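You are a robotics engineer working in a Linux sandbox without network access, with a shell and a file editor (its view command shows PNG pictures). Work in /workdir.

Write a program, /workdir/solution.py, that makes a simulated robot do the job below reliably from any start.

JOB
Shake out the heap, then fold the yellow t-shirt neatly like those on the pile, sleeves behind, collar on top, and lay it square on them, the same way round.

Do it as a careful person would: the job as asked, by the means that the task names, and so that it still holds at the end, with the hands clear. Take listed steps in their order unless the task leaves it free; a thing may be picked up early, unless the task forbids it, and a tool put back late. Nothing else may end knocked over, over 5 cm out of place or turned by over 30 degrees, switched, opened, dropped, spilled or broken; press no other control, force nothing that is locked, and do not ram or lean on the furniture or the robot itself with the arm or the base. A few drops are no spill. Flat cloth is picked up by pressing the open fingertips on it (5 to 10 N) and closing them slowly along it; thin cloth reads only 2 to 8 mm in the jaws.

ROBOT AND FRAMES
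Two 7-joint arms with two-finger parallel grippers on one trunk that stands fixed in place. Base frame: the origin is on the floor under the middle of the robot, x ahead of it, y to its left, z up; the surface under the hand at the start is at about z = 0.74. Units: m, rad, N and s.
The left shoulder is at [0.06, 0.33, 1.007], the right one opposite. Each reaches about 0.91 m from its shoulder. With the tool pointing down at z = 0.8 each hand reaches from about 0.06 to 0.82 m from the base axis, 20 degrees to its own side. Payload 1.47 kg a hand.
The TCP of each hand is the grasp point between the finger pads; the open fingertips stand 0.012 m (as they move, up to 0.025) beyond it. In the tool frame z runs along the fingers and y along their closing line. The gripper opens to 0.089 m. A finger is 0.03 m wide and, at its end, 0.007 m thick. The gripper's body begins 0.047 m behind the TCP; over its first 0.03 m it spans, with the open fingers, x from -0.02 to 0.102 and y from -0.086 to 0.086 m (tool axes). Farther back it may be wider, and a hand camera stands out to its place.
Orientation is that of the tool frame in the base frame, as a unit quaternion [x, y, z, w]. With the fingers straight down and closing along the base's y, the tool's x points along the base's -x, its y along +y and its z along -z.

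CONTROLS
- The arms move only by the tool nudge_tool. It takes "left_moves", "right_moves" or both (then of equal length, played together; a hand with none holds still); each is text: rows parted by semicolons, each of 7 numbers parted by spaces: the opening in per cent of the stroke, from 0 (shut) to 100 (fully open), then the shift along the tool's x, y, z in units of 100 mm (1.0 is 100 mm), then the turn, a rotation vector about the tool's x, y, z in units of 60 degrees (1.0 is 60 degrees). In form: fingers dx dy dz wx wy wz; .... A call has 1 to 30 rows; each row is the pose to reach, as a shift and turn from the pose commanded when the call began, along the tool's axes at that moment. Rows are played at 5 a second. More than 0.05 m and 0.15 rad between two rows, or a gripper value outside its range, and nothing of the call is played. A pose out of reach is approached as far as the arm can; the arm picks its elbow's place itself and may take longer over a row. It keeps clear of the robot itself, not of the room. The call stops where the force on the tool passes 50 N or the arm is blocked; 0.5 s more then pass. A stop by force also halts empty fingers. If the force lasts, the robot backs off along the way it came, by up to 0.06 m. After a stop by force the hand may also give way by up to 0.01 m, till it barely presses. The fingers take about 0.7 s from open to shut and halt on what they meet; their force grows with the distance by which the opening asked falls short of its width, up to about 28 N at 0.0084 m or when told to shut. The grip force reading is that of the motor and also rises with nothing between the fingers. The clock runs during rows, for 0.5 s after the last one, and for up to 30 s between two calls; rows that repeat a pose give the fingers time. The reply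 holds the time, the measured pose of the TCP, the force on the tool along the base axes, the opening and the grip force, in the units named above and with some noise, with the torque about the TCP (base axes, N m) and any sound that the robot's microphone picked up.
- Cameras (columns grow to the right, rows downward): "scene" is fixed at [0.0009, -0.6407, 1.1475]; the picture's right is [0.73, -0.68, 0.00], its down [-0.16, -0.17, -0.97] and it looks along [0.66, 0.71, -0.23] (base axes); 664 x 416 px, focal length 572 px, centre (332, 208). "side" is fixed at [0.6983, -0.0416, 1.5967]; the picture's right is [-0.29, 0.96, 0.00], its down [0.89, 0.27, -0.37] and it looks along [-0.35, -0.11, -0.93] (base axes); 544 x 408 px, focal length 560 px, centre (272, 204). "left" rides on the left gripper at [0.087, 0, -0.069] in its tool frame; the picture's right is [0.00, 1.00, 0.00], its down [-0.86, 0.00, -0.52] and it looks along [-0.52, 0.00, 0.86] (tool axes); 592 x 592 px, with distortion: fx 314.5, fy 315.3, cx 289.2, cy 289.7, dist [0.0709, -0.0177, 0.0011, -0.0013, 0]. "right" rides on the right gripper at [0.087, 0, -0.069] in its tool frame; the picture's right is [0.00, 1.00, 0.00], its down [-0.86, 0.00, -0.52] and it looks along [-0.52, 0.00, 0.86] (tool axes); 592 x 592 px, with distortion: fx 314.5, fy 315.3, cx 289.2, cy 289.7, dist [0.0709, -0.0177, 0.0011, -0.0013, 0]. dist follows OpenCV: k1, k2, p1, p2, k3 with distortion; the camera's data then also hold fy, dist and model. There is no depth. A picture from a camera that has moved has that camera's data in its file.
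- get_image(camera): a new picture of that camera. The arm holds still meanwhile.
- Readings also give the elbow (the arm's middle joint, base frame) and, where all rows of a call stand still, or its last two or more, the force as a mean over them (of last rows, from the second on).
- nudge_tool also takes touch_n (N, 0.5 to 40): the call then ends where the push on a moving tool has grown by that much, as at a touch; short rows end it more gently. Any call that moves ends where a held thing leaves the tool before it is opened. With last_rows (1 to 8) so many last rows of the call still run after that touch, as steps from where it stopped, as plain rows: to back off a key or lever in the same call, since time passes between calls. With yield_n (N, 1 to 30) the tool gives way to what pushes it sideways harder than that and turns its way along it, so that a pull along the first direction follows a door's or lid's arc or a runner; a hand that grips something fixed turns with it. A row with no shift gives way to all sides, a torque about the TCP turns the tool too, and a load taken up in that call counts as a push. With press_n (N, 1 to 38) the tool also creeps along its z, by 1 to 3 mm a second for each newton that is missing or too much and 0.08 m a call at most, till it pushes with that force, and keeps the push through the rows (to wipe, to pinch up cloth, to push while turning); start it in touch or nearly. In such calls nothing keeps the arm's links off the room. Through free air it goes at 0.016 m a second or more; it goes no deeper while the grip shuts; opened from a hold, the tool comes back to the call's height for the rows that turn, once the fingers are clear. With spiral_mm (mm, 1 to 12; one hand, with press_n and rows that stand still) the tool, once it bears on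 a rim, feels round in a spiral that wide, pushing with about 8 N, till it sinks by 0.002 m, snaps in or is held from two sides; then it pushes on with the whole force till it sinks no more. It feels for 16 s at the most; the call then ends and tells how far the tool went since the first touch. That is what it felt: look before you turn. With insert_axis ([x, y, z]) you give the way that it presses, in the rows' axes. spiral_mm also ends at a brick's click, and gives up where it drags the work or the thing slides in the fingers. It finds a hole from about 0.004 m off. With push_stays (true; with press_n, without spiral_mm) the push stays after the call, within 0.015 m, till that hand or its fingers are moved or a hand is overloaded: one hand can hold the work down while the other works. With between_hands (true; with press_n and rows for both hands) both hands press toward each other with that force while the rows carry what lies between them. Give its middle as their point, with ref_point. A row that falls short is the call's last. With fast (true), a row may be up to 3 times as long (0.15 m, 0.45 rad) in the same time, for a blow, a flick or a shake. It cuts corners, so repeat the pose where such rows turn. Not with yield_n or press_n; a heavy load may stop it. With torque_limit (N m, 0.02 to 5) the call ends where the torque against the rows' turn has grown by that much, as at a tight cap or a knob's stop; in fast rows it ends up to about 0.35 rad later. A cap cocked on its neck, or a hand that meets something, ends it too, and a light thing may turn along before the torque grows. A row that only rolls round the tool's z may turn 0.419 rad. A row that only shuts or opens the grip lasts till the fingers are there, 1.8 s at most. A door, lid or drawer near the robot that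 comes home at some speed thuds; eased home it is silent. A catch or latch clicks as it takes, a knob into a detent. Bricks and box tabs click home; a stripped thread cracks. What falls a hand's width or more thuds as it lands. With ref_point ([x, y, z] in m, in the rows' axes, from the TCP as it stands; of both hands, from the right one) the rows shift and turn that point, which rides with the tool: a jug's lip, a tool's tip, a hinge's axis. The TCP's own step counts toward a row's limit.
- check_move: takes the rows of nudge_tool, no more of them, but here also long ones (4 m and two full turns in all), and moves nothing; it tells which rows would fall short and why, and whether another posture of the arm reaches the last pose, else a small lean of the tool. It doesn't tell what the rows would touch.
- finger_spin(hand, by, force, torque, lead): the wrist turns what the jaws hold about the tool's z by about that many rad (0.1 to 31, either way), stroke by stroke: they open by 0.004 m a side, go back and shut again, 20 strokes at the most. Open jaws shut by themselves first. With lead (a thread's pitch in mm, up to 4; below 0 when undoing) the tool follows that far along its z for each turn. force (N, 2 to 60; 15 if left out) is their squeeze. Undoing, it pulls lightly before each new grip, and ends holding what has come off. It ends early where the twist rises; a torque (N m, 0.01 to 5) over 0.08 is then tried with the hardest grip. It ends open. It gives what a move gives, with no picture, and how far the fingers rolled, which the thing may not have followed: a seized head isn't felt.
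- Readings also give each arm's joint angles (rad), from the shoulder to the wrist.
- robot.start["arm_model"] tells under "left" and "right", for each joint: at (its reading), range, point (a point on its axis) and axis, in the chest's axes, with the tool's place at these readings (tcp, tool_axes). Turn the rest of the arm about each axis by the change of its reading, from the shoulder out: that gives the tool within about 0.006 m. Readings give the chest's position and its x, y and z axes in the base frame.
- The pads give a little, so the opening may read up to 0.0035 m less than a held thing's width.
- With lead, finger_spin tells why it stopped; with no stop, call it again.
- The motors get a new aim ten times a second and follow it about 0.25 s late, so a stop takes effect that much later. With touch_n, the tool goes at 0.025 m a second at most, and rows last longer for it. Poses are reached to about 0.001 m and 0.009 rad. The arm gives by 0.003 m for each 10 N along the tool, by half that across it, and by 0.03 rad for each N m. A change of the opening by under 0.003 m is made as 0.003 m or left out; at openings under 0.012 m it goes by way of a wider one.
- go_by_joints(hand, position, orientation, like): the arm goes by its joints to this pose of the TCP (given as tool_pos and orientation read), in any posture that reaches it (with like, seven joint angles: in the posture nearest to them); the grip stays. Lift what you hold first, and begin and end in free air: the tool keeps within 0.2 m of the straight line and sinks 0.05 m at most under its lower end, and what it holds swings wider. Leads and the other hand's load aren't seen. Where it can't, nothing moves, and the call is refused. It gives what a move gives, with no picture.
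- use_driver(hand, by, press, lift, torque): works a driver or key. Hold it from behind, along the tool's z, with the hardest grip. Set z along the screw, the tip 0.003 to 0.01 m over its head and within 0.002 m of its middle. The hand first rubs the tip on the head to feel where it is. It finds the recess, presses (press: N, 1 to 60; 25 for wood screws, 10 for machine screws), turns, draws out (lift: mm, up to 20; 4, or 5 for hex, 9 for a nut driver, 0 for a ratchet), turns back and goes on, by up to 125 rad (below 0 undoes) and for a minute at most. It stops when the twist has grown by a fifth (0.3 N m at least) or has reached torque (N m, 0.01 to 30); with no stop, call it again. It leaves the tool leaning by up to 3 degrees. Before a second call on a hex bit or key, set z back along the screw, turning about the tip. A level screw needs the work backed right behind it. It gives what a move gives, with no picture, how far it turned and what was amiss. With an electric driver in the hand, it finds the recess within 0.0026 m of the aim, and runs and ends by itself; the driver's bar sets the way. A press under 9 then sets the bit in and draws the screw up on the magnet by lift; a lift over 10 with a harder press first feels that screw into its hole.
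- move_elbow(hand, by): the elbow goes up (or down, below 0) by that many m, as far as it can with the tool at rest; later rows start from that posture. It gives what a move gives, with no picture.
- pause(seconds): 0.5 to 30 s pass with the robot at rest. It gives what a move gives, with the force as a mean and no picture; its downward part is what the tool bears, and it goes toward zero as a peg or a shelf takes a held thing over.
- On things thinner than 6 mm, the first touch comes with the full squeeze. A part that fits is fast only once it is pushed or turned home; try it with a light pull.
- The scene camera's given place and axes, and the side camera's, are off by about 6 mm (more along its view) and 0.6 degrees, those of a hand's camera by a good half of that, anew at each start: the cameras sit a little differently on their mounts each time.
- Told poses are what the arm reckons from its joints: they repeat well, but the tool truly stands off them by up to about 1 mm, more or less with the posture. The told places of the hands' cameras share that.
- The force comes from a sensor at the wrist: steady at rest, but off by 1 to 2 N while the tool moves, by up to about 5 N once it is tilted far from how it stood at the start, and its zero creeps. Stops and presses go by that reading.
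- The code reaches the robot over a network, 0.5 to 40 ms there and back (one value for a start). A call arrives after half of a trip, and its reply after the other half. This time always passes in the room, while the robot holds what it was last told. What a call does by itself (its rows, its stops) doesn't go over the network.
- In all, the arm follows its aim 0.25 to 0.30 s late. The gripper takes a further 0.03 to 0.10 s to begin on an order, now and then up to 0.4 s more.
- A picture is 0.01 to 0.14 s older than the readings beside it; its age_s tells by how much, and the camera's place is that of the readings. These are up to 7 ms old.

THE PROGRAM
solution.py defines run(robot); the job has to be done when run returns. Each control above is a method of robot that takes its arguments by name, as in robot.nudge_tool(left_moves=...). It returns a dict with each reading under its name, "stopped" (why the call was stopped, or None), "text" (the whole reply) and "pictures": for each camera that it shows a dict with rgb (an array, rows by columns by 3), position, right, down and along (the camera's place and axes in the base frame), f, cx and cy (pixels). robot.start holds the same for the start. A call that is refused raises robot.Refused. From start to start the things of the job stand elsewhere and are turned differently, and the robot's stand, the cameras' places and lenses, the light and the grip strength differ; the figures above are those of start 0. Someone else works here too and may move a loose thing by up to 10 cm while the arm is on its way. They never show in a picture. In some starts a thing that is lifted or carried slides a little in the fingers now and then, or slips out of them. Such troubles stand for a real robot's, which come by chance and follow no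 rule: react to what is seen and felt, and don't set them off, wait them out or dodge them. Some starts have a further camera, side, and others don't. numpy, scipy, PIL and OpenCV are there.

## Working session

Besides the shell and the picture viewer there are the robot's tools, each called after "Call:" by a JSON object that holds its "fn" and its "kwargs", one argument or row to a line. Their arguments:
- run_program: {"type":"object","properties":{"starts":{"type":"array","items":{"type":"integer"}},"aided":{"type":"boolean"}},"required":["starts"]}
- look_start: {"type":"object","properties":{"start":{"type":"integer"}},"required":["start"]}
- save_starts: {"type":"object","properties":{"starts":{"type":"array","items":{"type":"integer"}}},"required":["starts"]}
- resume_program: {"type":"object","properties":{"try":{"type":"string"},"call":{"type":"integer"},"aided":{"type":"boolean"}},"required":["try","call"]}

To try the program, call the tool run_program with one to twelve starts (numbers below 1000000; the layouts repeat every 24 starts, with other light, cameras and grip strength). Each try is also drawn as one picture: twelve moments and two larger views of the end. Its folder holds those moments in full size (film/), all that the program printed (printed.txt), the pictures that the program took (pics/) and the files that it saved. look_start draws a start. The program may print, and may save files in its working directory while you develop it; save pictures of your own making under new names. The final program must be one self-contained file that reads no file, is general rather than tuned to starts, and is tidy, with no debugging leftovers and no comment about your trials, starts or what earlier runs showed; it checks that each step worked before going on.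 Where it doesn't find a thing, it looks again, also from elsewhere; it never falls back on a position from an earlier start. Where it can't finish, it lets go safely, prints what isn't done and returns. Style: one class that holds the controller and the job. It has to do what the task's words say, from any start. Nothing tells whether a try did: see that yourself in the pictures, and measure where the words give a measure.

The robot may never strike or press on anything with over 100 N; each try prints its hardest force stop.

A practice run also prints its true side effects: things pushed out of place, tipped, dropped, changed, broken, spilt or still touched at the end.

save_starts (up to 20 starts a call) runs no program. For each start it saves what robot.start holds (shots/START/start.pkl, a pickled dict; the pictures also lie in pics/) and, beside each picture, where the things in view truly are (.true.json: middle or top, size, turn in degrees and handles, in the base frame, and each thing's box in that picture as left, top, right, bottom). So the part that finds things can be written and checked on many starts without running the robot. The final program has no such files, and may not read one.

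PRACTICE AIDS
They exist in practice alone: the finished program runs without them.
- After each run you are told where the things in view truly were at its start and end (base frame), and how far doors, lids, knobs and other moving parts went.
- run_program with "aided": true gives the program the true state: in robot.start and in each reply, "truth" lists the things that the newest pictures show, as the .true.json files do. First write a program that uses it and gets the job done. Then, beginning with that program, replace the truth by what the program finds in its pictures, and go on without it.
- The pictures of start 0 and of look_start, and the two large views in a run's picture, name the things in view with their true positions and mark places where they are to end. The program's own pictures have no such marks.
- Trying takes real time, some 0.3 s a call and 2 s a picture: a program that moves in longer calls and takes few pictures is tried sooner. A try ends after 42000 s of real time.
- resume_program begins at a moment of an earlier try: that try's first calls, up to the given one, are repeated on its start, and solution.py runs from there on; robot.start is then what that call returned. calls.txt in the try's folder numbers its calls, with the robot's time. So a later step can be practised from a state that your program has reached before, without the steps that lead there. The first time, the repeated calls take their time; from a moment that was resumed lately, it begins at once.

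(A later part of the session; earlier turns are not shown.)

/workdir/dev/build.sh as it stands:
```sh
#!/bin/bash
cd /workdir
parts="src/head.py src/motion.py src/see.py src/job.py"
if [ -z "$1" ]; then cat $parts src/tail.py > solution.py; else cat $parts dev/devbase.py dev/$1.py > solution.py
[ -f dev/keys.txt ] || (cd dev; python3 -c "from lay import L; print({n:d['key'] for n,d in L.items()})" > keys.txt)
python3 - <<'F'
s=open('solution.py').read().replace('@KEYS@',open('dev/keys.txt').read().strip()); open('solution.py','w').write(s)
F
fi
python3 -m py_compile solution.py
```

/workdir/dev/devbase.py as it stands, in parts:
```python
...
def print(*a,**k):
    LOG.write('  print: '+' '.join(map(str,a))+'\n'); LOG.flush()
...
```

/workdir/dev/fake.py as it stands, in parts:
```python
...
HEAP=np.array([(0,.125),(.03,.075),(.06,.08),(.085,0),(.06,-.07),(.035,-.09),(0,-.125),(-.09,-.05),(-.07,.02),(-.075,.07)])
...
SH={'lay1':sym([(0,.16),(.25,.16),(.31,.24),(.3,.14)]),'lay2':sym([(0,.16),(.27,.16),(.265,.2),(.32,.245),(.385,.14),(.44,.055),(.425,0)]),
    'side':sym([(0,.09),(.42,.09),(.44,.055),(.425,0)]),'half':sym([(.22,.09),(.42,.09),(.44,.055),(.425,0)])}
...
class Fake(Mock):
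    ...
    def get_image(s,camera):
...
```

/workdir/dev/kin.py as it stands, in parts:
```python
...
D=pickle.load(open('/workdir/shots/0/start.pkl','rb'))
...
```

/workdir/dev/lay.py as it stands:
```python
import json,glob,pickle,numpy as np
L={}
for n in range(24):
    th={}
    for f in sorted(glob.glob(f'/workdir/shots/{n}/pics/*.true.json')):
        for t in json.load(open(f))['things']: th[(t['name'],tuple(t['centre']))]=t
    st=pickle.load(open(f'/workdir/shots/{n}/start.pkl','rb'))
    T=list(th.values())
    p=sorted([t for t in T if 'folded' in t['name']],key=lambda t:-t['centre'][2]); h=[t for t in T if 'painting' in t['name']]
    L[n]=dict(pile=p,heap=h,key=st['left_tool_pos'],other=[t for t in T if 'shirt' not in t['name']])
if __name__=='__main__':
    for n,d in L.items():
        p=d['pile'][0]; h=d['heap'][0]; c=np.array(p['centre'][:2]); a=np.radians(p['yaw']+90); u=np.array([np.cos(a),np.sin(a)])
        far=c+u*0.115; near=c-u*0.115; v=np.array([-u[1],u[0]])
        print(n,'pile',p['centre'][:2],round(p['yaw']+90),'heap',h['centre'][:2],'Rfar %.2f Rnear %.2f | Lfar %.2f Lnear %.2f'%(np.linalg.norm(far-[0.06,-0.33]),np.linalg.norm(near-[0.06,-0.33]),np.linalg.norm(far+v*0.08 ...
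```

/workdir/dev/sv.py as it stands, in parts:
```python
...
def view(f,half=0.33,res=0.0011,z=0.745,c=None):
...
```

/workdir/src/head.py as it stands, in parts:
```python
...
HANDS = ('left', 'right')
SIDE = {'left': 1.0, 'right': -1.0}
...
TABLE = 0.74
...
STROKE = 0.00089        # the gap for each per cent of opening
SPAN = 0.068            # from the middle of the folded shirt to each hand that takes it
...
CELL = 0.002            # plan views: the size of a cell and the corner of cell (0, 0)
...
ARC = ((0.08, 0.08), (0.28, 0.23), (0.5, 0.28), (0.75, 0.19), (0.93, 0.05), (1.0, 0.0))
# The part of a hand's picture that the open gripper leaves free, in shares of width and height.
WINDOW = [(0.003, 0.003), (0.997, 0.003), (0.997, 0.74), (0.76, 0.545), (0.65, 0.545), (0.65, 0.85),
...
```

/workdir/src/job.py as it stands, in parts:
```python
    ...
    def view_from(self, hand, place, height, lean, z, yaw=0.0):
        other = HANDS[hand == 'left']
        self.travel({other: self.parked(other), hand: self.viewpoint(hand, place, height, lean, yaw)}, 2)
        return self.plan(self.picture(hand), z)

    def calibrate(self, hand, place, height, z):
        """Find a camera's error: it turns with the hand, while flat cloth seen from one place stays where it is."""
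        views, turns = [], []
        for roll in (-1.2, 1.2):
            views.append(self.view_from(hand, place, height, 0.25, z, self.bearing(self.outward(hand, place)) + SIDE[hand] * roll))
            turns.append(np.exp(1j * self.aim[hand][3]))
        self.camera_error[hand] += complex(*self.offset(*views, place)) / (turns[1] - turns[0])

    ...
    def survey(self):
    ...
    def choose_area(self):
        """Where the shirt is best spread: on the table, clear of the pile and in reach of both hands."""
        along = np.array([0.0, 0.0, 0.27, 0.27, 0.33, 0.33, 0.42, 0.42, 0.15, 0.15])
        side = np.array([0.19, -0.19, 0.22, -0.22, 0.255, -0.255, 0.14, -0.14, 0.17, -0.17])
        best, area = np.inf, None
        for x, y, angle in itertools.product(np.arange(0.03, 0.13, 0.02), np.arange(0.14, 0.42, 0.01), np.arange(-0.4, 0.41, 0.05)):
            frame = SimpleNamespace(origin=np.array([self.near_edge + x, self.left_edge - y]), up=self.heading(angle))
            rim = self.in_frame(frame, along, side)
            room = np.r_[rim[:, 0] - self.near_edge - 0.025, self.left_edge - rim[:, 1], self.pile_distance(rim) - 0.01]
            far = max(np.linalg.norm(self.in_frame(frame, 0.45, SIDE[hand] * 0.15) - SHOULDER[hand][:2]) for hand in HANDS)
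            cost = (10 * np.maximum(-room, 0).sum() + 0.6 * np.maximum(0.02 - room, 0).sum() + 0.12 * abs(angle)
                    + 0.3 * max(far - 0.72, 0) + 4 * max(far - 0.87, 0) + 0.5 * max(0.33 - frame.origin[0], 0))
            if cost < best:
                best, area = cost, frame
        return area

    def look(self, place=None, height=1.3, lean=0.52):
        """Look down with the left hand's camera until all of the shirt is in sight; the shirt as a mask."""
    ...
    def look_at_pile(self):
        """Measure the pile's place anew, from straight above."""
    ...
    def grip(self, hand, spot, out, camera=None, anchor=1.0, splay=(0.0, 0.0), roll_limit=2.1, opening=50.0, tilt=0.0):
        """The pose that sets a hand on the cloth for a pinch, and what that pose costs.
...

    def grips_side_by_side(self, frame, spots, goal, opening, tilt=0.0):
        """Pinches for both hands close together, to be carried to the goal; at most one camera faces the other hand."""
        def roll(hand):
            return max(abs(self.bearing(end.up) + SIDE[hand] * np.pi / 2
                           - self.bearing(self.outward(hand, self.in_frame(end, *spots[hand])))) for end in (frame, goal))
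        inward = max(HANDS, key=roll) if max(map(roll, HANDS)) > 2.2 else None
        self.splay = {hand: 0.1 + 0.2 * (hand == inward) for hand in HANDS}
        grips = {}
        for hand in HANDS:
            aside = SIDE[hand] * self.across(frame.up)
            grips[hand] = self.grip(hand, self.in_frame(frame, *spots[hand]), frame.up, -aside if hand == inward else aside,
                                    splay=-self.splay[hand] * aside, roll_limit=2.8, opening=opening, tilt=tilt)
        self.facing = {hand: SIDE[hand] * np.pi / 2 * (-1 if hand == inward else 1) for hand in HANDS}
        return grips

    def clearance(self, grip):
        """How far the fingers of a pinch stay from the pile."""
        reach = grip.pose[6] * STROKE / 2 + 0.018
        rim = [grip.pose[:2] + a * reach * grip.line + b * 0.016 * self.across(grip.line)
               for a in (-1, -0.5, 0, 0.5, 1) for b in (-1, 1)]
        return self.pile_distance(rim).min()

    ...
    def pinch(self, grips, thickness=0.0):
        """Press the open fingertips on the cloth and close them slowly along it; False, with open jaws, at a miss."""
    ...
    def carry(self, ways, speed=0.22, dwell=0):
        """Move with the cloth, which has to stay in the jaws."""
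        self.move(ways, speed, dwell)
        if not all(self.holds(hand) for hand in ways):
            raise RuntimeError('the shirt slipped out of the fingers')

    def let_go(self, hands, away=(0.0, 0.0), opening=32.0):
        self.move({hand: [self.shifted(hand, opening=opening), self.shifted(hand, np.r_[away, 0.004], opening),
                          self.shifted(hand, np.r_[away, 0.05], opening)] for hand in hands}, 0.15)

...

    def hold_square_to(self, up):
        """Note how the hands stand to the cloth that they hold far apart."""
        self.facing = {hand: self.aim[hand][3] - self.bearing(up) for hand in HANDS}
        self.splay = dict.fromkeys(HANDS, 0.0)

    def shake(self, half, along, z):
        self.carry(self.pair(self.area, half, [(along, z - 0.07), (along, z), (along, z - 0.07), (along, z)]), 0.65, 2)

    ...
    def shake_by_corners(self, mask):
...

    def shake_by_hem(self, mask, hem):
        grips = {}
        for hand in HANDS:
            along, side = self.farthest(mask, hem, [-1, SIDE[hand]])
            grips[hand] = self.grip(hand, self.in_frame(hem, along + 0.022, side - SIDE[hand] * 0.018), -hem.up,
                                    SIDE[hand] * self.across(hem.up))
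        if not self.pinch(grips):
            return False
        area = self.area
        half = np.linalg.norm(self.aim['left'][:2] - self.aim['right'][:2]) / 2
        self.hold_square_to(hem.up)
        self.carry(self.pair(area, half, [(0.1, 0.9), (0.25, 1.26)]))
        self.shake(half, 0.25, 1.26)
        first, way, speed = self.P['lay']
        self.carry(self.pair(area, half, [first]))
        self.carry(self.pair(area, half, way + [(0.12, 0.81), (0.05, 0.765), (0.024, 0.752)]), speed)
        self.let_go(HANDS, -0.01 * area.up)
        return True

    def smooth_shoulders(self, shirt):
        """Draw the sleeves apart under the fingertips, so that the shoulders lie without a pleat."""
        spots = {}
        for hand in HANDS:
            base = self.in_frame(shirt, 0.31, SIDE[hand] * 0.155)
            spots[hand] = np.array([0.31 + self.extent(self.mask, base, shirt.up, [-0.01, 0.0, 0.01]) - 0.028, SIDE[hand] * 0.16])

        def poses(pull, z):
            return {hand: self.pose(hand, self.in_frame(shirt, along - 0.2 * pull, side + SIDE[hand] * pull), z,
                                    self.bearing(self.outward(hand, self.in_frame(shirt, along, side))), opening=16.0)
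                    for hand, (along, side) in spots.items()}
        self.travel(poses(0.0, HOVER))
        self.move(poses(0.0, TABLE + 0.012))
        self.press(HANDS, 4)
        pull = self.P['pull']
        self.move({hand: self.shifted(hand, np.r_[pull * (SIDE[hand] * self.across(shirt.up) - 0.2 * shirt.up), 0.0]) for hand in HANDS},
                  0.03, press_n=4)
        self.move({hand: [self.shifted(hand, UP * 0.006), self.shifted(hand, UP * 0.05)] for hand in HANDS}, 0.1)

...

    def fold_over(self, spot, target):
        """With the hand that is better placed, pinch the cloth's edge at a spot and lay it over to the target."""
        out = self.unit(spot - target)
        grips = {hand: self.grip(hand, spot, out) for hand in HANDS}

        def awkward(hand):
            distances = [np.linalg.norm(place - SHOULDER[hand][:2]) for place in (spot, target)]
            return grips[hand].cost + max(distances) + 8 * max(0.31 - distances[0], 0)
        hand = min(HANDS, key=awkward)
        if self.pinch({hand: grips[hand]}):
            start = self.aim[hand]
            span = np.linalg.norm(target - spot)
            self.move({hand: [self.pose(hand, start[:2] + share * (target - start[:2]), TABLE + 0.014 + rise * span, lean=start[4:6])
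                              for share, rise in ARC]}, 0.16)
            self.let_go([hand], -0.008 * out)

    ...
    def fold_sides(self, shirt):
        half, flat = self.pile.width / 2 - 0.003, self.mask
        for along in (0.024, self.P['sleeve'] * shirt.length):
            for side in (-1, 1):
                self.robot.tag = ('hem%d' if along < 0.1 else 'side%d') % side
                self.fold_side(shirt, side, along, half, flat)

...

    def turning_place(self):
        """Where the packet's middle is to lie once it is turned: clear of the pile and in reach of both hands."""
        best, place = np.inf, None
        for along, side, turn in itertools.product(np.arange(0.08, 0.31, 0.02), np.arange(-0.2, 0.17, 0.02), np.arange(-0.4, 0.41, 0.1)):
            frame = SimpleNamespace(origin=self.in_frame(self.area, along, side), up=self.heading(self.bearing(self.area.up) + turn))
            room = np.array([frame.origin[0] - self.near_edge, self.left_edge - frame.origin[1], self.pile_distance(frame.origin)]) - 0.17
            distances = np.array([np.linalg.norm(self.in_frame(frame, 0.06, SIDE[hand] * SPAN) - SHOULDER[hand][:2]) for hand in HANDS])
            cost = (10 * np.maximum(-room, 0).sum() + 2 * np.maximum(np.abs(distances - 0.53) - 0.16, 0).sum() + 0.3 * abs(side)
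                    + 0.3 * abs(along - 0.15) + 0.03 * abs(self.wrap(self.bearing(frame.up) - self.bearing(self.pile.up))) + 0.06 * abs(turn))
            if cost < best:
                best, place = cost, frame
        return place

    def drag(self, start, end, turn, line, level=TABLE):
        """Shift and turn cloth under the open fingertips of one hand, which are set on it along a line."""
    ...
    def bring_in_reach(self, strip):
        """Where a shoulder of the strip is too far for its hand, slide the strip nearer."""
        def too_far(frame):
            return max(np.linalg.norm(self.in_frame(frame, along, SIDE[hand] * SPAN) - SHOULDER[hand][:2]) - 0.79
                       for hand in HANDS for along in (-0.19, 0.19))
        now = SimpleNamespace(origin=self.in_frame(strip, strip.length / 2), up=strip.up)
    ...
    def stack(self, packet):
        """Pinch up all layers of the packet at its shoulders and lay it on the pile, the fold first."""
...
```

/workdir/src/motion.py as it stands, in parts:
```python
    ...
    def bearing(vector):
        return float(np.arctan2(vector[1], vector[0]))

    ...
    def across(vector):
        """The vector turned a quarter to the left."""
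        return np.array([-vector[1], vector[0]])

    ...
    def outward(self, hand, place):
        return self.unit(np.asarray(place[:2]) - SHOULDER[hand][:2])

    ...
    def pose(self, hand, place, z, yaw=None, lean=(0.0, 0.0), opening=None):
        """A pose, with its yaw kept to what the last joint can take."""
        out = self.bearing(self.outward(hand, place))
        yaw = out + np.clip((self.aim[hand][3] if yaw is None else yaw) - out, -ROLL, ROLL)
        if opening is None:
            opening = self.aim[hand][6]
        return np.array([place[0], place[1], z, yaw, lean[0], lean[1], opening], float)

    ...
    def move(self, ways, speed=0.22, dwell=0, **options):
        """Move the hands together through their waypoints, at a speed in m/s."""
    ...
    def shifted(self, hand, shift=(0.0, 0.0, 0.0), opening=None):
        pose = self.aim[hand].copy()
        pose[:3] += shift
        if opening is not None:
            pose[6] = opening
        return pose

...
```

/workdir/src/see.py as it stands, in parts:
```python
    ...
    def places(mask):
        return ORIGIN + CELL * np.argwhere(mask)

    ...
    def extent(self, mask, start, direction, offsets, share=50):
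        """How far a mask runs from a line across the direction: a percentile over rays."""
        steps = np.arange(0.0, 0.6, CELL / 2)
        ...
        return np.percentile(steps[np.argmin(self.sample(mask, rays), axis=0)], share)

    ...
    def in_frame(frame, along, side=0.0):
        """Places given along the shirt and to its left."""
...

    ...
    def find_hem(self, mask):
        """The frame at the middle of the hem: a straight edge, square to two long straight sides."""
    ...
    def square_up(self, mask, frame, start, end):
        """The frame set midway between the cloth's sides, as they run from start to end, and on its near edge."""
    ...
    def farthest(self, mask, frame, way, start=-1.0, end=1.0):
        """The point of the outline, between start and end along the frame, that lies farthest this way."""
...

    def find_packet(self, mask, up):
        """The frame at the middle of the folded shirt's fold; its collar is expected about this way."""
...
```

```bash
cd /workdir; cat dev/fake.py; cat dev/hang.py; cat dev/sv.py; cat dev/keys.txt
```

```text
from mock import *
import cv2,os
from lay import L
EDGE={0:(.33,.26),1:(.526,.2),12:(.23,.258),13:(.334,.306),14:(.534,.254),16:(.436,.26),2:(.674,.212),20:(.434,.208),3:(.534,.262),5:(.478,.216),8:(.736,.258),9:(.386,.208),10:(.68,.21),4:(.5,.21)}
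PILE={14:((.77,-.16),28),22:((.70,-.30),-33)}
HEAP=np.array([(0,.125),(.03,.075),(.06,.08),(.085,0),(.06,-.07),(.035,-.09),(0,-.125),(-.09,-.05),(-.07,.02),(-.075,.07)])
def sym(p): p=np.array(p,float); return np.r_[p,p[::-1]*[1,-1]]
SH={'lay1':sym([(0,.16),(.25,.16),(.31,.24),(.3,.14)]),'lay2':sym([(0,.16),(.27,.16),(.265,.2),(.32,.245),(.385,.14),(.44,.055),(.425,0)]),
    'side':sym([(0,.09),(.42,.09),(.44,.055),(.425,0)]),'half':sym([(.22,.09),(.42,.09),(.44,.055),(.425,0)])}
SH['side1']=SH['side']; SH['lay3']=SH['lay4']=SH['lay2']
HF=sym([(0,.09),(.2,.12),(.27,.15),(.265,.2),(.32,.235),(.385,.14),(.44,.055),(.425,0)])
SH['hem-1']=np.r_[SH['lay2'][:7],HF[8:]]; SH['hem1']=HF; SH['side-1']=np.r_[HF[:8],SH['side'][4:]]
class Fake(Mock):
    def __init__(s,n):
        super().__init__(n); s.n=n; d=L[n]
        s.pc,a=PILE[n] if n in PILE else (d['pile'][0]['centre'][:2],d['pile'][0]['yaw']+90); s.pc=np.array(s.pc); s.pa=np.radians(a)
        s.le,s.ne=EDGE.get(n,(s.pc[1]+0.68,0.25)); s.state_fn=None
    def shirt(s):
        tag=s.dev.robot.tag
        if tag in('over','heap'):
            c=np.array(L[s.n]['heap'][0]['own_corners'])[2:,:2]; u=c[0]-c[1]; u/=np.linalg.norm(u); return c.mean(0)+[.01,0]+HEAP@np.array([[u[1],-u[0]],u])
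        if tag in ('turned','pile'): return s.dev.in_frame(s.dev.goal,SH['half'][:,0]-.33,SH['half'][:,1])
        F=getattr(s,'moved',None) or s.dev.area
        if tag=='moved': return s.dev.in_frame(F,SH['side'][:,0],SH['side'][:,1])
        if tag=='half': return s.dev.in_frame(F,.425-SH['half'][:,0],SH['half'][:,1])
        if tag=='cal': tag='lay1'
        if tag in SH: return s.dev.in_frame(s.dev.area,SH[tag][:,0],SH[tag][:,1])
    def get_image(s,camera):
        if camera not in s.arm: return {'pictures':{camera:{'rgb':np.zeros((4,4,3),np.uint8)}}}
        x,R,_,_=s.arm[camera].fk(s.q[camera]); c,sn=np.cos(np.radians(31.2)),np.sin(np.radians(31.2))
        p=dict(position=x+R@[.087,0,-.069],right=R@[0,1.,0],down=R@[-c,0,-sn],along=R@[-sn,0,c],f=314.5,cx=289.2,cy=289.7)
        def px(P,z):
            d=np.c_[P,np.full(len(P),z)]-p['position']; w=np.maximum(d@p['along'],.05); return np.int32(np.c_[p['cx']+p['f']*(d@p['right'])/w,p['cy']+p['f']*(d@p['down'])/w]*16)
        im=np.full((592,592,3),190,np.uint8); fill=lambda P,z,col:cv2.fillPoly(im,[px(np.array(P),z)],col,cv2.LINE_AA,4)
        fill([(s.ne,s.le),(1.1,s.le),(1.1,-.9),(s.ne,-.9)],.74,(100,100,100))
        sh=s.shirt()
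        if sh is not None: fill(sh,.745,(235,220,110))
        M=np.array([[np.cos(s.pa),np.sin(s.pa)],[-np.sin(s.pa),np.cos(s.pa)]]); sq=np.array([(1,1),(1,-1),(-1,-1),(-1,1)])
        fill(s.pc+sq*[.11,.09]@M,.782,(235,220,110))
        for i in range(5):
            for j in range(5): fill(s.pc+(sq*.009+[-.056+(i-2)*.018,(j-2)*.018])@M,.782,(220,100,100) if (i+j)%2 else (120,140,220))
        p['rgb']=im; return {'pictures':{camera:p},'truth':None}
def trial(n):
    os.makedirs('/tmp/mock/%d'%n,exist_ok=True); os.chdir('/tmp/mock/%d'%n); os.system('rm -f log.txt *.pkl')
    g={}; exec(compile(open('/workdir/solution.py').read(),'/workdir/solution.py','exec'),g); m=Fake(n)
    init=g['Dev'].__init__
    def hook(self,r): init(self,r); m.dev=self
    bir=g['Dev'].bring_in_reach
    def b2(self,st): m.moved=bir(self,st); return m.moved
    g['Dev'].bring_in_reach=b2; g['Dev'].__init__=hook; g['run'](m); txt=open('log.txt').read()
    a=getattr(m.dev,'area',None)
    return '%d t=%.0f calls=%d clear=%.3f %s area %s\n'%(n,m.t,m.calls,m.minclear,sorted(set(c for c,_ in m.note)),a and (a.origin.round(2),round(np.degrees(m.dev.bearing(a.up)))))+''.join(l[:200]+'\n' for l in txt.split('\n') if '>>' in l or 'drag' in l)+(txt[txt.index('Traceback'):][-600:] if 'Traceback' in txt else '')
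if __name__=='__main__':
    from multiprocessing import Pool
    with Pool(2) as P:
        for r in P.imap(trial,[int(a) for a in sys.argv[1:]] or range(24)): print(r,end='')
import sys,glob,pickle,cv2,numpy as np
run=sys.argv[1]; starts=sys.argv[2:]
rows=[]
for n in starts:
    fs=sorted(glob.glob(f'/workdir/runs/{run}_start{n}/shot*scene*.pkl'))[-3:]
    ims=[]
    for f in fs:
        q=pickle.load(open(f,'rb')); im=cv2.imdecode(q['jpg'],1)[...,::-1]; p=q['pic']
        c=(np.array(q['state']['left_tool_pos'])+q['state']['right_tool_pos'])/2
        if not ims:
            c[2]=0.9; r=c-p['position']; d=r@p['along']; u=p['cx']+p['f']*(r@p['right'])/d; v=p['cy']+p['f']*(r@p['down'])/d; w=p['f']*0.24/d
        M=np.array([[165/w,0,165-165/w*(u+0.2*w)],[0,165/w,140-165/w*v]])
        o=cv2.warpAffine(np.ascontiguousarray(im),M,(330,280),flags=cv2.INTER_CUBIC)
        cv2.putText(o,n+' '+q['tag'],(3,14),0,0.5,(0,0,255),1); ims.append(o)
    while len(ims)<3: ims.append(np.zeros((280,330,3),np.uint8))
    rows.append(np.hstack(ims))
cv2.imwrite('/workdir/v/m.png',np.vstack(rows))
import sys,glob,pickle; sys.path.insert(0,'/workdir/dev')
from vis import *; from mont import mont
def load(f):
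    d=pickle.load(open(f,'rb'))
    if 'jpg' in d: d['pic']['rgb']=cv2.imdecode(d['jpg'],1)
    return d
def view(f,half=0.33,res=0.0011,z=0.745,c=None):
    d=load(f); t=[t for t in d.get('truth') or [] if 'painting' in t['name']]
    if c is None:
        if t: c=t[0]['centre']
        else:
            p=d['pic']; a=np.array(p['along'])-0.28*np.array(p['down']); c=np.array(p['position'])+a*(z-p['position'][2])/a[2]
    o=ortho(d['pic'],z,(c[0]-half,c[0]+half),(c[1]-half,c[1]+half),res)[:,:,::-1].copy()
    if t:
        for i,p in enumerate(t[0]['own_corners']+[t[0]['neck']]):
            cv2.circle(o,(int((c[1]+half-p[1])/res),int((c[0]+half-p[0])/res)),2,(255,0,0),-1)
    cv2.putText(o,f.split('/')[-2].replace('start','')+' '+f.split('/')[-1][5:-4],(5,14),0,0.45,(0,0,255),1)
    return o
if __name__=='__main__':
    mont([view(f,float(sys.argv[3]),float(sys.argv[3])*2/int(sys.argv[2])) for f in sys.argv[4:]],'/workdir/v/m.png',int(sys.argv[1]),int(sys.argv[2]))
{0: [0.646, -0.321], 1: [0.613, -0.133], 2: [0.654, 0.011], 3: [0.655, -0.157], 4: [0.505, -0.189], 5: [0.713, -0.182], 6: [0.713, -0.176], 7: [0.655, -0.275], 8: [0.538, 0.064], 9: [0.559, -0.308], 10: [0.602, 0.001], 11: [0.59, -0.236], 12: [0.642, -0.446], 13: [0.592, -0.341], 14: [0.762, -0.161], 15: [0.656, -0.321], 16: [0.58, -0.237], 17: [0.621, -0.286], 18: [0.692, -0.215], 19: [0.742, -0.193], 20: [0.544, -0.257], 21: [0.612, -0.27], 22: [0.7, -0.3], 23: [0.58, -0.322]}
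```

```bash
cd /workdir; cp src/job.py dev/job_hump.py; python3 - <<'E'
import re
s=open('src/job.py').read()
def cut(s,a,b):
    i=s.index('    def '+a+'('); j=s.index('    def '+b+'(') if b else len(s)
    return s[:i],s[j:]
# area for collar near
s=s.replace("""        along = np.array([0.0, 0.0, 0.27, 0.27, 0.33, 0.33, 0.42, 0.42, 0.15, 0.15])
        side = np.array([0.19, -0.19, 0.22, -0.22, 0.255, -0.255, 0.14, -0.14, 0.17, -0.17])
""","""        along = np.repeat([0.0, 0.11, 0.18, 0.3, 0.44], 2)
        side = np.outer([0.17, 0.255, 0.22, 0.19, 0.19], [1, -1]).ravel()
""")
s=s.replace("self.in_frame(frame, 0.45, SIDE[hand] * 0.15)","self.in_frame(frame, 0.43, SIDE[hand] * 0.15)").replace("4 * max(far - 0.87, 0)","4 * max(far - 0.85, 0)")
a,b=cut(s,'grips_side_by_side','clearance')
s=a+'''    def grips_side_by_side(self, frame, spots, out, goal, opening, tilt=0.0):
        """Pinches for both hands close together, to be carried to the goal; at most one camera faces the other hand."""
        def roll(hand):
            return max(abs(self.bearing(end.up) + SIDE[hand] * np.pi / 2
                           - self.bearing(self.outward(hand, self.in_frame(end, *spots[hand])))) for end in (frame, goal))
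        inward = max(HANDS, key=roll) if max(map(roll, HANDS)) > 2.2 else None
        self.splay = {hand: 0.1 + 0.2 * (hand == inward) for hand in HANDS}
        grips = {}
        for hand in HANDS:
            aside = SIDE[hand] * self.across(frame.up)
            grips[hand] = self.grip(hand, self.in_frame(frame, *spots[hand]), out, -aside if hand == inward else aside,
                                    splay=-self.splay[hand] * aside, roll_limit=2.8, opening=opening, tilt=tilt)
        self.facing = {hand: SIDE[hand] * np.pi / 2 * (-1 if hand == inward else 1) for hand in HANDS}
        return grips

'''+b
a,b=cut(s,'let_go','hold_square_to')
s=a+'''    def let_go(self, hands, away=None, opening=32.0):
        """Open the jaws, draw each hand this far away, and rise."""
        away = away or dict.fromkeys(hands, (0.0, 0.0))
        self.move({hand: [self.shifted(hand, opening=opening), self.shifted(hand, np.r_[away[hand], 0.004], opening),
                          self.shifted(hand, np.r_[away[hand], 0.05], opening)] for hand in hands}, 0.15)

    def holding(self, hand, frame, along, side, z, pitch=0.0):
        """The pose of one of two hands that hold the cloth square to a frame."""
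        return self.pose(hand, self.in_frame(frame, along, side), z, self.bearing(frame.up) + self.facing[hand],
                         pitch * frame.up - SIDE[hand] * self.splay[hand] * self.across(frame.up))

    def pair(self, frame, half, points):
        """Waypoints for both hands, side by side along a frame, from places and heights."""
        return {hand: [self.holding(hand, frame, along, SIDE[hand] * half, *rest) for along, *rest in points] for hand in HANDS}

'''+b
a,b=cut(s,'shake_by_hem','fold_over')
s=a+'''    def shake_by_hem(self, mask, hem, face_up):
        """Shake the shirt by the corners of its hem and lay it out on its face."""
        near = np.sign(hem.up[0])
        grips = {}
        for hand in HANDS:
            sign = near * SIDE[hand]
            along, side = self.farthest(mask, hem, [-1, sign])
            grips[hand] = self.grip(hand, self.in_frame(hem, along + 0.022, side - sign * 0.018), -hem.up, sign * self.across(hem.up))
        if not self.pinch(grips):
            return False
        area = self.area
        half = np.linalg.norm(self.aim['left'][:2] - self.aim['right'][:2]) / 2
        self.hold_square_to(near * hem.up)
        self.carry(self.pair(area, half, [(0.18 - 0.08 * near, 0.9), (0.22, 1.26)]))
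        self.shake(half, 0.22, 1.26)
        way = 1 if face_up == (near > 0) else -1
        path = [(0.22 + way * along, z) for along, z in LAY]
        self.carry(self.pair(area, half, path[:1]))
        self.carry(self.pair(area, half, path[1:]), 0.2)
        self.let_go(HANDS, dict.fromkeys(HANDS, 0.01 * way * area.up))
        return True

'''+b
s=s.replace("self.let_go([hand], -0.008 * out)","self.let_go([hand], {hand: -0.008 * out})")
a,b=cut(s,'shoulders','turning_place')
s=a+'''    def take_shoulders(self, strip, goal):
        """Pinch the strip's near end on both sides of the collar; the places of the pinches along it, or None."""
        middle = self.in_frame(strip, strip.length / 2)
        spots = {hand: np.array([strip.length / 2 + self.P['catch'] - self.extent(self.mask, middle, -strip.up, -SIDE[hand] * (
            SPAN + np.linspace(-0.01, 0.01, 7))), SIDE[hand] * SPAN]) for hand in HANDS}
        print('spots', spots)
        if self.pinch(self.grips_side_by_side(strip, spots, -strip.up, goal, 55.0, self.P['tilt']), 0.006):
            return {hand: spot[0] for hand, spot in spots.items()}
        return None

    def fold_half(self, strip):
        """With both hands, lay the shoulders onto the hem."""
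        starts = self.take_shoulders(strip, strip)
        if starts is None:
            return False
        ways = {}
        for hand, start in starts.items():
            span = strip.length - self.P['over'] - 2 * start
            ways[hand] = [self.holding(hand, strip, start + share * span, SIDE[hand] * SPAN, TABLE + 0.02 + 0.9 * rise * span)
                          for share, rise in ARC]
        self.move(ways, 0.16)
        self.let_go(HANDS, dict.fromkeys(HANDS, self.P['sweep'] * strip.up))
        return True

    def fold_on_pile(self, strip):
        pile, top = self.pile, self.pile_top
        goal = SimpleNamespace(origin=pile.centre - pile.length / 2 * pile.up, up=pile.up)
        starts = self.take_shoulders(strip, goal)
        if starts is None:
            return False
        start = np.mean(list(starts.values()))
        drop = strip.length - start
        far = pile.length - 0.012
        self.carry(self.pair(strip, SPAN, [(start + 0.02, 0.79), (start + 0.12, 0.95), (start + 0.22, top + drop + 0.04)]), 0.2)
        self.carry(self.pair(goal, SPAN, [(far + 0.02, top + drop + 0.03)]), 0.2, 3)
        self.hook()
        self.carry(self.pair(goal, SPAN, [(far + 0.01, top + drop), (far - 0.04, top + drop - 0.02), (0.02, top + drop - far + 0.035)]), 0.12)
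        self.hook()
        end = far + 0.012 - start
        self.carry(self.pair(goal, SPAN, [(0.06, top + 0.11), (0.11, top + 0.07), (end - 0.02, top + 0.035), (end, top + 0.02)]), 0.12)
        self.let_go(HANDS, dict.fromkeys(HANDS, self.P['sweep'] * pile.up))
        return True

'''+b
a,b=cut(s,'turning_place','drag'); s=a+b
a,b=cut(s,'spin','bring_in_reach'); s=a+b
s=s.replace("for hand in HANDS for along in (-0.19, 0.19))","for hand in HANDS for along in (-0.17, 0.15))")
a,b=cut(s,'stack',None)
s=a+'''    def stack(self, packet, goal, top):
        """Pinch the packet at both sides and lay it down at the goal, the fold first."""
        P = self.P
        drop = P['share'] * packet.length
        grips, sides = {}, {}
        for hand in HANDS:
            aside = SIDE[hand] * self.across(packet.up)
            sides[hand] = SIDE[hand] * (self.extent(self.mask, self.in_frame(packet, drop), aside, np.linspace(-0.015, 0.015, 7)) - P['scatch'])
            grips[hand] = self.grip(hand, self.in_frame(packet, drop, sides[hand]), aside, packet.up,
                                    opening=(P['scatch'] + 0.018) / STROKE, tilt=P['stilt'])
        print('sides', sides, [grip.cost for grip in grips.values()])
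        if not self.pinch(grips, 0.012):
            return False
        self.facing, self.splay = dict.fromkeys(HANDS, 0.0), dict.fromkeys(HANDS, P['stilt'])
        half, pitch = (sides['left'] - sides['right']) / 2 + P['taut'], P['pitch']
        self.carry(self.pair(packet, half, [(drop - 0.004, TABLE + 0.04, pitch / 2), (0.75 * drop, TABLE + 0.6 * drop, pitch),
                                            (0.5 * drop, top + drop + 0.03, pitch)]), 0.15)
        self.carry(self.pair(goal, half, [(0.4 * drop, top + drop + 0.02, pitch)]), 0.2, 2)
        self.hook()
        self.carry(self.pair(goal, half, [(0.45 * drop, top + 0.85 * drop, pitch), (0.75 * drop, top + 0.55 * drop, pitch),
                                          (0.97 * drop, top + 0.035, pitch), (drop, top + 0.014, 0.0)]), 0.1)
        self.hook()
        self.let_go(HANDS, {hand: 0.03 * SIDE[hand] * self.across(goal.up) for hand in HANDS}, 40.0)
        return True
'''
open('src/job.py','w').write(s)
h=open('src/head.py').read()
h=h.replace("# The part of a hand's picture","""# The path that lays the hanging shirt out: the place from the middle of the area and the height.
LAY = ((-0.29, 1.2), (-0.2, 1.14), (-0.06, 0.98), (0.1, 0.81), (0.17, 0.765), (0.196, 0.752))
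# The part of a hand's picture""")
open('src/head.py','w').write(h)
E
cat > dev/e12.py <<'E'
KEYS=@KEYS@
ORDER=[0,1,2,3,5,8,10,12,13,14,19,20]
class Dev(ShirtFolder):
    def hook(s):
        s.robot.tag='hang'; s.robot.get_image(camera='scene')
        if 'side' in s.robot.start['pictures']: s.robot.get_image(camera='side')
    def turn_round(s,m,turn):
        c=s.places(m).mean(0); s.drag(c,s.in_frame(s.area,0.2),turn,np.array([0,1.0]))
    def work(s):
        s.robot.tag='over'; heap=s.survey(); print(s.near_edge,s.left_edge,s.pile,s.area)
        n=min(KEYS,key=lambda n:np.linalg.norm(np.array(KEYS[n])-s.pile.centre)); i=ORDER.index(n) if n in ORDER else n%12
        s.P=dict(sleeve=0.72,swing=0.9,catch=0.035,tilt=0.04,over=0.02,sweep=0.025,far=0.02)
        V=[dict(share=a,pitch=b,stilt=c,scatch=d,taut=e) for a,b,c,d,e in ((0.5,0,0.35,0.03,0.003),(0.75,0.5,0.35,0.03,0.003),(0.62,0.3,0.35,0.036,0.003),(0.75,0,0.45,0.026,0.0),(0.62,0,0.45,0.03,0.006))]
        print('layout',n,i,s.P)
        s.robot.tag='calr'; s.calibrate('right',s.pile.centre,1.2,s.pile_top); s.look_at_pile(); print(s.camera_error,s.pile)
        s.robot.tag='heap'; m=s.look(heap-[0.02,0],1.2,0.3)
        if n not in (1,5,13,19):
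            s.turn_round(m,[2.6,3.1][i%2]); s.robot.tag='spun'; m=s.look(s.in_frame(s.area,0.18),1.2,0.3)
        for attempt in range(3):
            if s.shake_by_corners(m): break
            m=s.look(s.in_frame(s.area,0.18),1.2,0.3)
        s.robot.tag='cal'; s.calibrate('left',s.in_frame(s.area,0.2),1.3,TABLE+0.005); print(s.camera_error)
        s.robot.tag='lay1'; lays=0
        for attempt in range(7):
            s.mask=m=s.look(); hem=s.find_hem(m)
            if hem is None: print('no hem'); s.shake_by_corners(m); continue
            hem=s.square_up(m,hem,0.03,0.14); up=(s.view.printed&m).sum()*CELL**2>0.004; print(hem,up)
            if up!=(hem.up[0]>0): s.turn_round(m,3.2*(1 if i%4==1 else -1)); s.robot.tag='spun'; continue
            if lays and not up and (hem.length>0.42 or lays>1): break
            if s.shake_by_hem(m,hem,up): lays+=1; s.robot.tag='lay2'
        else: return
        shirt=s.square_up(m,hem,0.05,0.22); print(shirt)
        s.fold_sides(shirt)
        strip=s.square_up(s.mask,shirt,0.06,0.34)
        strip=SimpleNamespace(origin=s.in_frame(strip,strip.length),up=-strip.up,length=strip.length)
        onpile=n in(1,3,10,20)
        moved=not onpile and s.bring_in_reach(strip)
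        if moved:
            s.robot.tag='moved'; s.mask=s.look(s.in_frame(moved,0.15)); strip=moved
        for attempt in range(3):
            strip=s.square_up(s.mask,strip,0.1,0.38); 
            back=s.square_up(s.mask,SimpleNamespace(origin=s.in_frame(strip,0.43),up=-strip.up),0.06,0.34)
            strip=SimpleNamespace(origin=s.in_frame(back,back.length),up=-back.up,length=back.length); print(strip)
            if s.fold_on_pile(strip) if onpile else s.fold_half(strip): break
            s.mask=s.look()
        else: return
        if not onpile:
            s.robot.tag='half'; s.mask=m=s.look(s.in_frame(strip,0.28),1.2,0.3); packet=s.find_packet(m,strip.up); print(packet)
            s.P.update(V[i%5]); print(s.P)
            s.goal=SimpleNamespace(origin=packet.origin-0.05*packet.up,up=packet.up)
            s.stack(packet,s.goal,TABLE)
            s.robot.tag='half2'; s.mask=m=s.look(s.in_frame(s.goal,0.08),1.2,0.3); packet=s.find_packet(m,strip.up); print(packet,s.goal)
            s.robot.tag='pile'; s.look_at_pile(); print(s.pile)
            s.P.update(V[(i+2)%5]); print(s.P)
            s.stack(packet,SimpleNamespace(origin=s.pile.centre-packet.length/2*s.pile.up,up=s.pile.up),s.pile_top)
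        s.robot.tag='end'; s.view_from('right',s.pile.centre,1.2,0.25,0.8); s.robot.get_image(camera='scene')
E
python3 - <<'E'
s=open('/workdir/dev/fake.py').read()
i=s.index("    def shirt(s):"); j=s.index("    def get_image")
s=s[:i]+'''    def shirt(s):
        tag=s.dev.robot.tag; D=s.dev; s.up=False
        if tag in('over','heap'):
            c=np.array(L[s.n]['heap'][0]['own_corners'])[2:,:2]; u=c[0]-c[1]; u/=np.linalg.norm(u); return c.mean(0)+[.01,0]+HEAP@np.array([[u[1],-u[0]],u])
        if tag=='spun': return D.in_frame(D.area,0.2+HEAP[:,0],HEAP[:,1])
        if tag in ('half2','pile'): return D.in_frame(D.goal,SH['half'][:,0]-.22,SH['half'][:,1])
        F=getattr(s,'moved',None) or D.area
        if tag=='moved': return D.in_frame(F,.44-SH['side'][:,0],SH['side'][:,1])
        if tag=='half': return D.in_frame(F,SH['half'][:,0],SH['half'][:,1])
        if tag in('cal','lay1'): s.up=True; return D.in_frame(D.area,.03+SH['lay1'][:,0],SH['lay1'][:,1])
        if tag in SH: return D.in_frame(D.area,.44-SH[tag][:,0],-SH[tag][:,1])
'''+s[j:]
s=s.replace("        p['rgb']=im;","""        if s.up:
            for i in range(5):
                for j in range(5): fill(s.dev.in_frame(s.dev.area,.25+(i-2)*.018+sq[:,0]*.009,(j-2)*.018+sq[:,1]*.009),.745,(220,100,100) if (i+j)%2 else (120,140,220))
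        p['rgb']=im;""")
open('/workdir/dev/fake.py','w').write(s)
E
cat dev/mock.py | head -80; dev/build.sh e12; cd dev; time OMP_NUM_THREADS=1 timeout 550 python3 fake.py 0 1 2 3 5 8 10 12 13 14 19 20
```

```text
import numpy as np, pickle, json, glob, sys
from scipy.spatial.transform import Rotation as Rot
from kin import Arm
def segdist(a,b,c,d):
    t=np.linspace(0,1,12)[:,None]; return np.linalg.norm((a+(b-a)*t)[:,None]-(c+(d-c)*t)[None],axis=2).min()
class Mock:
    class Refused(Exception): pass
    def __init__(s,n,truth=None,pics=None):
        s.start=pickle.load(open(f'/workdir/shots/{n}/start.pkl','rb'))
        th={}
        for f in sorted(glob.glob(f'/workdir/shots/{n}/pics/*.true.json')):
            for t in json.load(open(f))['things']: th[(t['name'],tuple(t['centre']))]=t
        s.start['truth']=list(th.values()); s.truth=truth; s.pics=pics
        s.arm={h:Arm(h,s.start) for h in('left','right')}; s.q={h:s.arm[h].at.copy() for h in s.arm}
        s.t=0; s.gap={h:0.089 for h in s.arm}; s.nshot=0; s.minclear=9; s.calls=0; s.note=[]
    def state(s,text=''):
        d={'t':s.t,'stopped':None,'text':text or 't:','pictures':{}}
        for h,a in s.arm.items():
            x,R,P,A=a.fk(s.q[h]); d[h+'_tool_pos']=list(x); d[h+'_orientation']=list(Rot.from_matrix(R).as_quat())
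            d[h+'_force']=[0,0,20]; d[h+'_finger_gap']=max(s.gap[h],0.004); d[h+'_grip_force']=20*(s.gap[h]<0.003); d[h+'_joint angles']=list(s.q[h]); d[h+'_elbow']=list(P[3])
        return d
    def caps(s,h):
        x,R,P,A=s.arm[h].fk(s.q[h]); T=lambda v:x+R@np.array(v)
        return [(P[0]-[0,0,0.27],P[0],0.065),(P[0],P[3],0.06),(P[3],P[5],0.055),(P[5],P[6],0.05),(P[6],T([0,0,-0.08]),0.045),
                (T([0,-0.06,-0.05]),T([0,0.06,-0.05]),0.025),(T([0,0,-0.1]),T([0.087,0,-0.07]),0.02),(T([0,0,-0.05]),T([0,0,0.02]),0.018)]
    def nudge_tool(s,left_moves=None,right_moves=None,fast=False,**kw):
        s.calls+=1
        mv={h:np.array([[float(v) for v in r.split()] for r in m.split(';')]) for h,m in(('left',left_moves),('right',right_moves)) if m}
        n=len(next(iter(mv.values()))); assert n<=30 and all(len(m)==n for m in mv.values())
        k=3 if fast else 1; P0={h:s.arm[h].fk(s.q[h])[:2] for h in mv}
        for h,m in mv.items():
            assert m[:,0].min()>=0 and m[:,0].max()<=100
            d=np.linalg.norm(np.diff(np.r_[np.zeros((1,3)),m[:,1:4]*0.1],axis=0),axis=1)
            r=Rot.from_rotvec(np.r_[np.zeros((1,3)),m[:,4:]*np.pi/3]); a=(r[:-1].inv()*r[1:]).magnitude()
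            if d.max()>0.05*k or a.max()>0.15*k: raise s.Refused('step %.3f %.3f'%(d.max(),a.max()))
        for i in range(n):
            for h,m in mv.items():
                x,R=P0[h]; p=x+R@m[i,1:4]*0.1; Rr=R@Rot.from_rotvec(m[i,4:]*np.pi/3).as_matrix()
                q,e=s.arm[h].ik(p,Rr,s.q[h]); s.q[h]=q; s.gap[h]=m[i,0]*0.00089
                if e>0.004 or abs(q[6])>3.05:
                    return s.state('%s hand out of reach, short by: row %d e=%.3f q=%s p=%s'%(h,i,e,q.round(2),p.round(3)))
            c=min(segdist(a,b,c,d)-r1-r2 for a,b,r1 in s.caps('left') for c,d,r2 in s.caps('right'))
            if c<0.02: s.note.append((s.calls,round(c,3)))
            s.minclear=min(s.minclear,c)
            s.t+=0.2
        s.t+=0.5
        return s.state()
    def pause(s,seconds): s.t+=seconds; return s.state()
    def get_image(s,camera):
        s.nshot+=1
        return {'pictures':{camera:{}},'truth':s.truth(s) if s.truth else s.start['truth']}
    def go_by_joints(s,hand,position,orientation,like):
        s.calls+=1; q,e=s.arm[hand].ik(np.array(position),Rot.from_quat(orientation).as_matrix(),like,150)
        if e>0.004 or abs(q[6])>3.05: raise s.Refused('ik %.3f %s'%(e,q.round(2)))
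        s.q[hand]=q; s.t+=2.5; return s.state()
0 t=267 calls=144 clear=0.006 [120, 121, 122, 123, 124, 137, 138, 139, 140] area (array([0.33, 0.02]), 0)
1 t=188 calls=101 clear=0.027 [] area (array([0.31, 0.2 ]), 0)
2 t=265 calls=147 clear=0.006 [123, 124, 125, 126, 127] area (array([0.32, 0.4 ]), -9)
  print: drag namespace(origin=array([0.54264633, 0.36889266]), up=array([ 0.98890729, -0.14853406])) namespace(origin=array([0.53264633, 0.35889266]), up=array([ 0.85300205, -0.52190756])) 0.07995549
3 t=205 calls=111 clear=0.027 [] area (array([0.33, 0.18]), 0)
5 t=237 calls=129 clear=0.015 [123, 124, 125] area (array([0.33, 0.18]), 0)
8 t=266 calls=148 clear=-0.007 [125, 126, 127, 128, 141, 142, 143, 144, 145] area (array([0.33, 0.46]), -14)
  print: drag namespace(origin=array([0.54439154, 0.40945562]), up=array([ 0.96875037, -0.24803774])) namespace(origin=array([0.53439154, 0.36945562]), up=array([ 0.90016237, -0.43555449])) 0.09348338
10 t=204 calls=110 clear=0.027 [] area (array([0.32, 0.37]), -9)
12 t=269 calls=145 clear=0.005 [121, 122, 123, 124, 125] area (array([ 0.33, -0.05]), 0)
13 t=246 calls=133 clear=0.019 [127, 128] area (array([0.36, 0.03]), 0)
14 t=254 calls=139 clear=0.010 [132, 133, 134, 135] area (array([0.33, 0.18]), 0)
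19 t=241 calls=131 clear=0.006 [107, 108, 109, 110, 111, 124, 125, 126, 127] area (array([0.32, 0.14]), 0)
20 t=211 calls=113 clear=0.027 [] area (array([0.32, 0.14]), 0)
real	0m28.026s
user	0m52.270s
sys	0m0.746s
```

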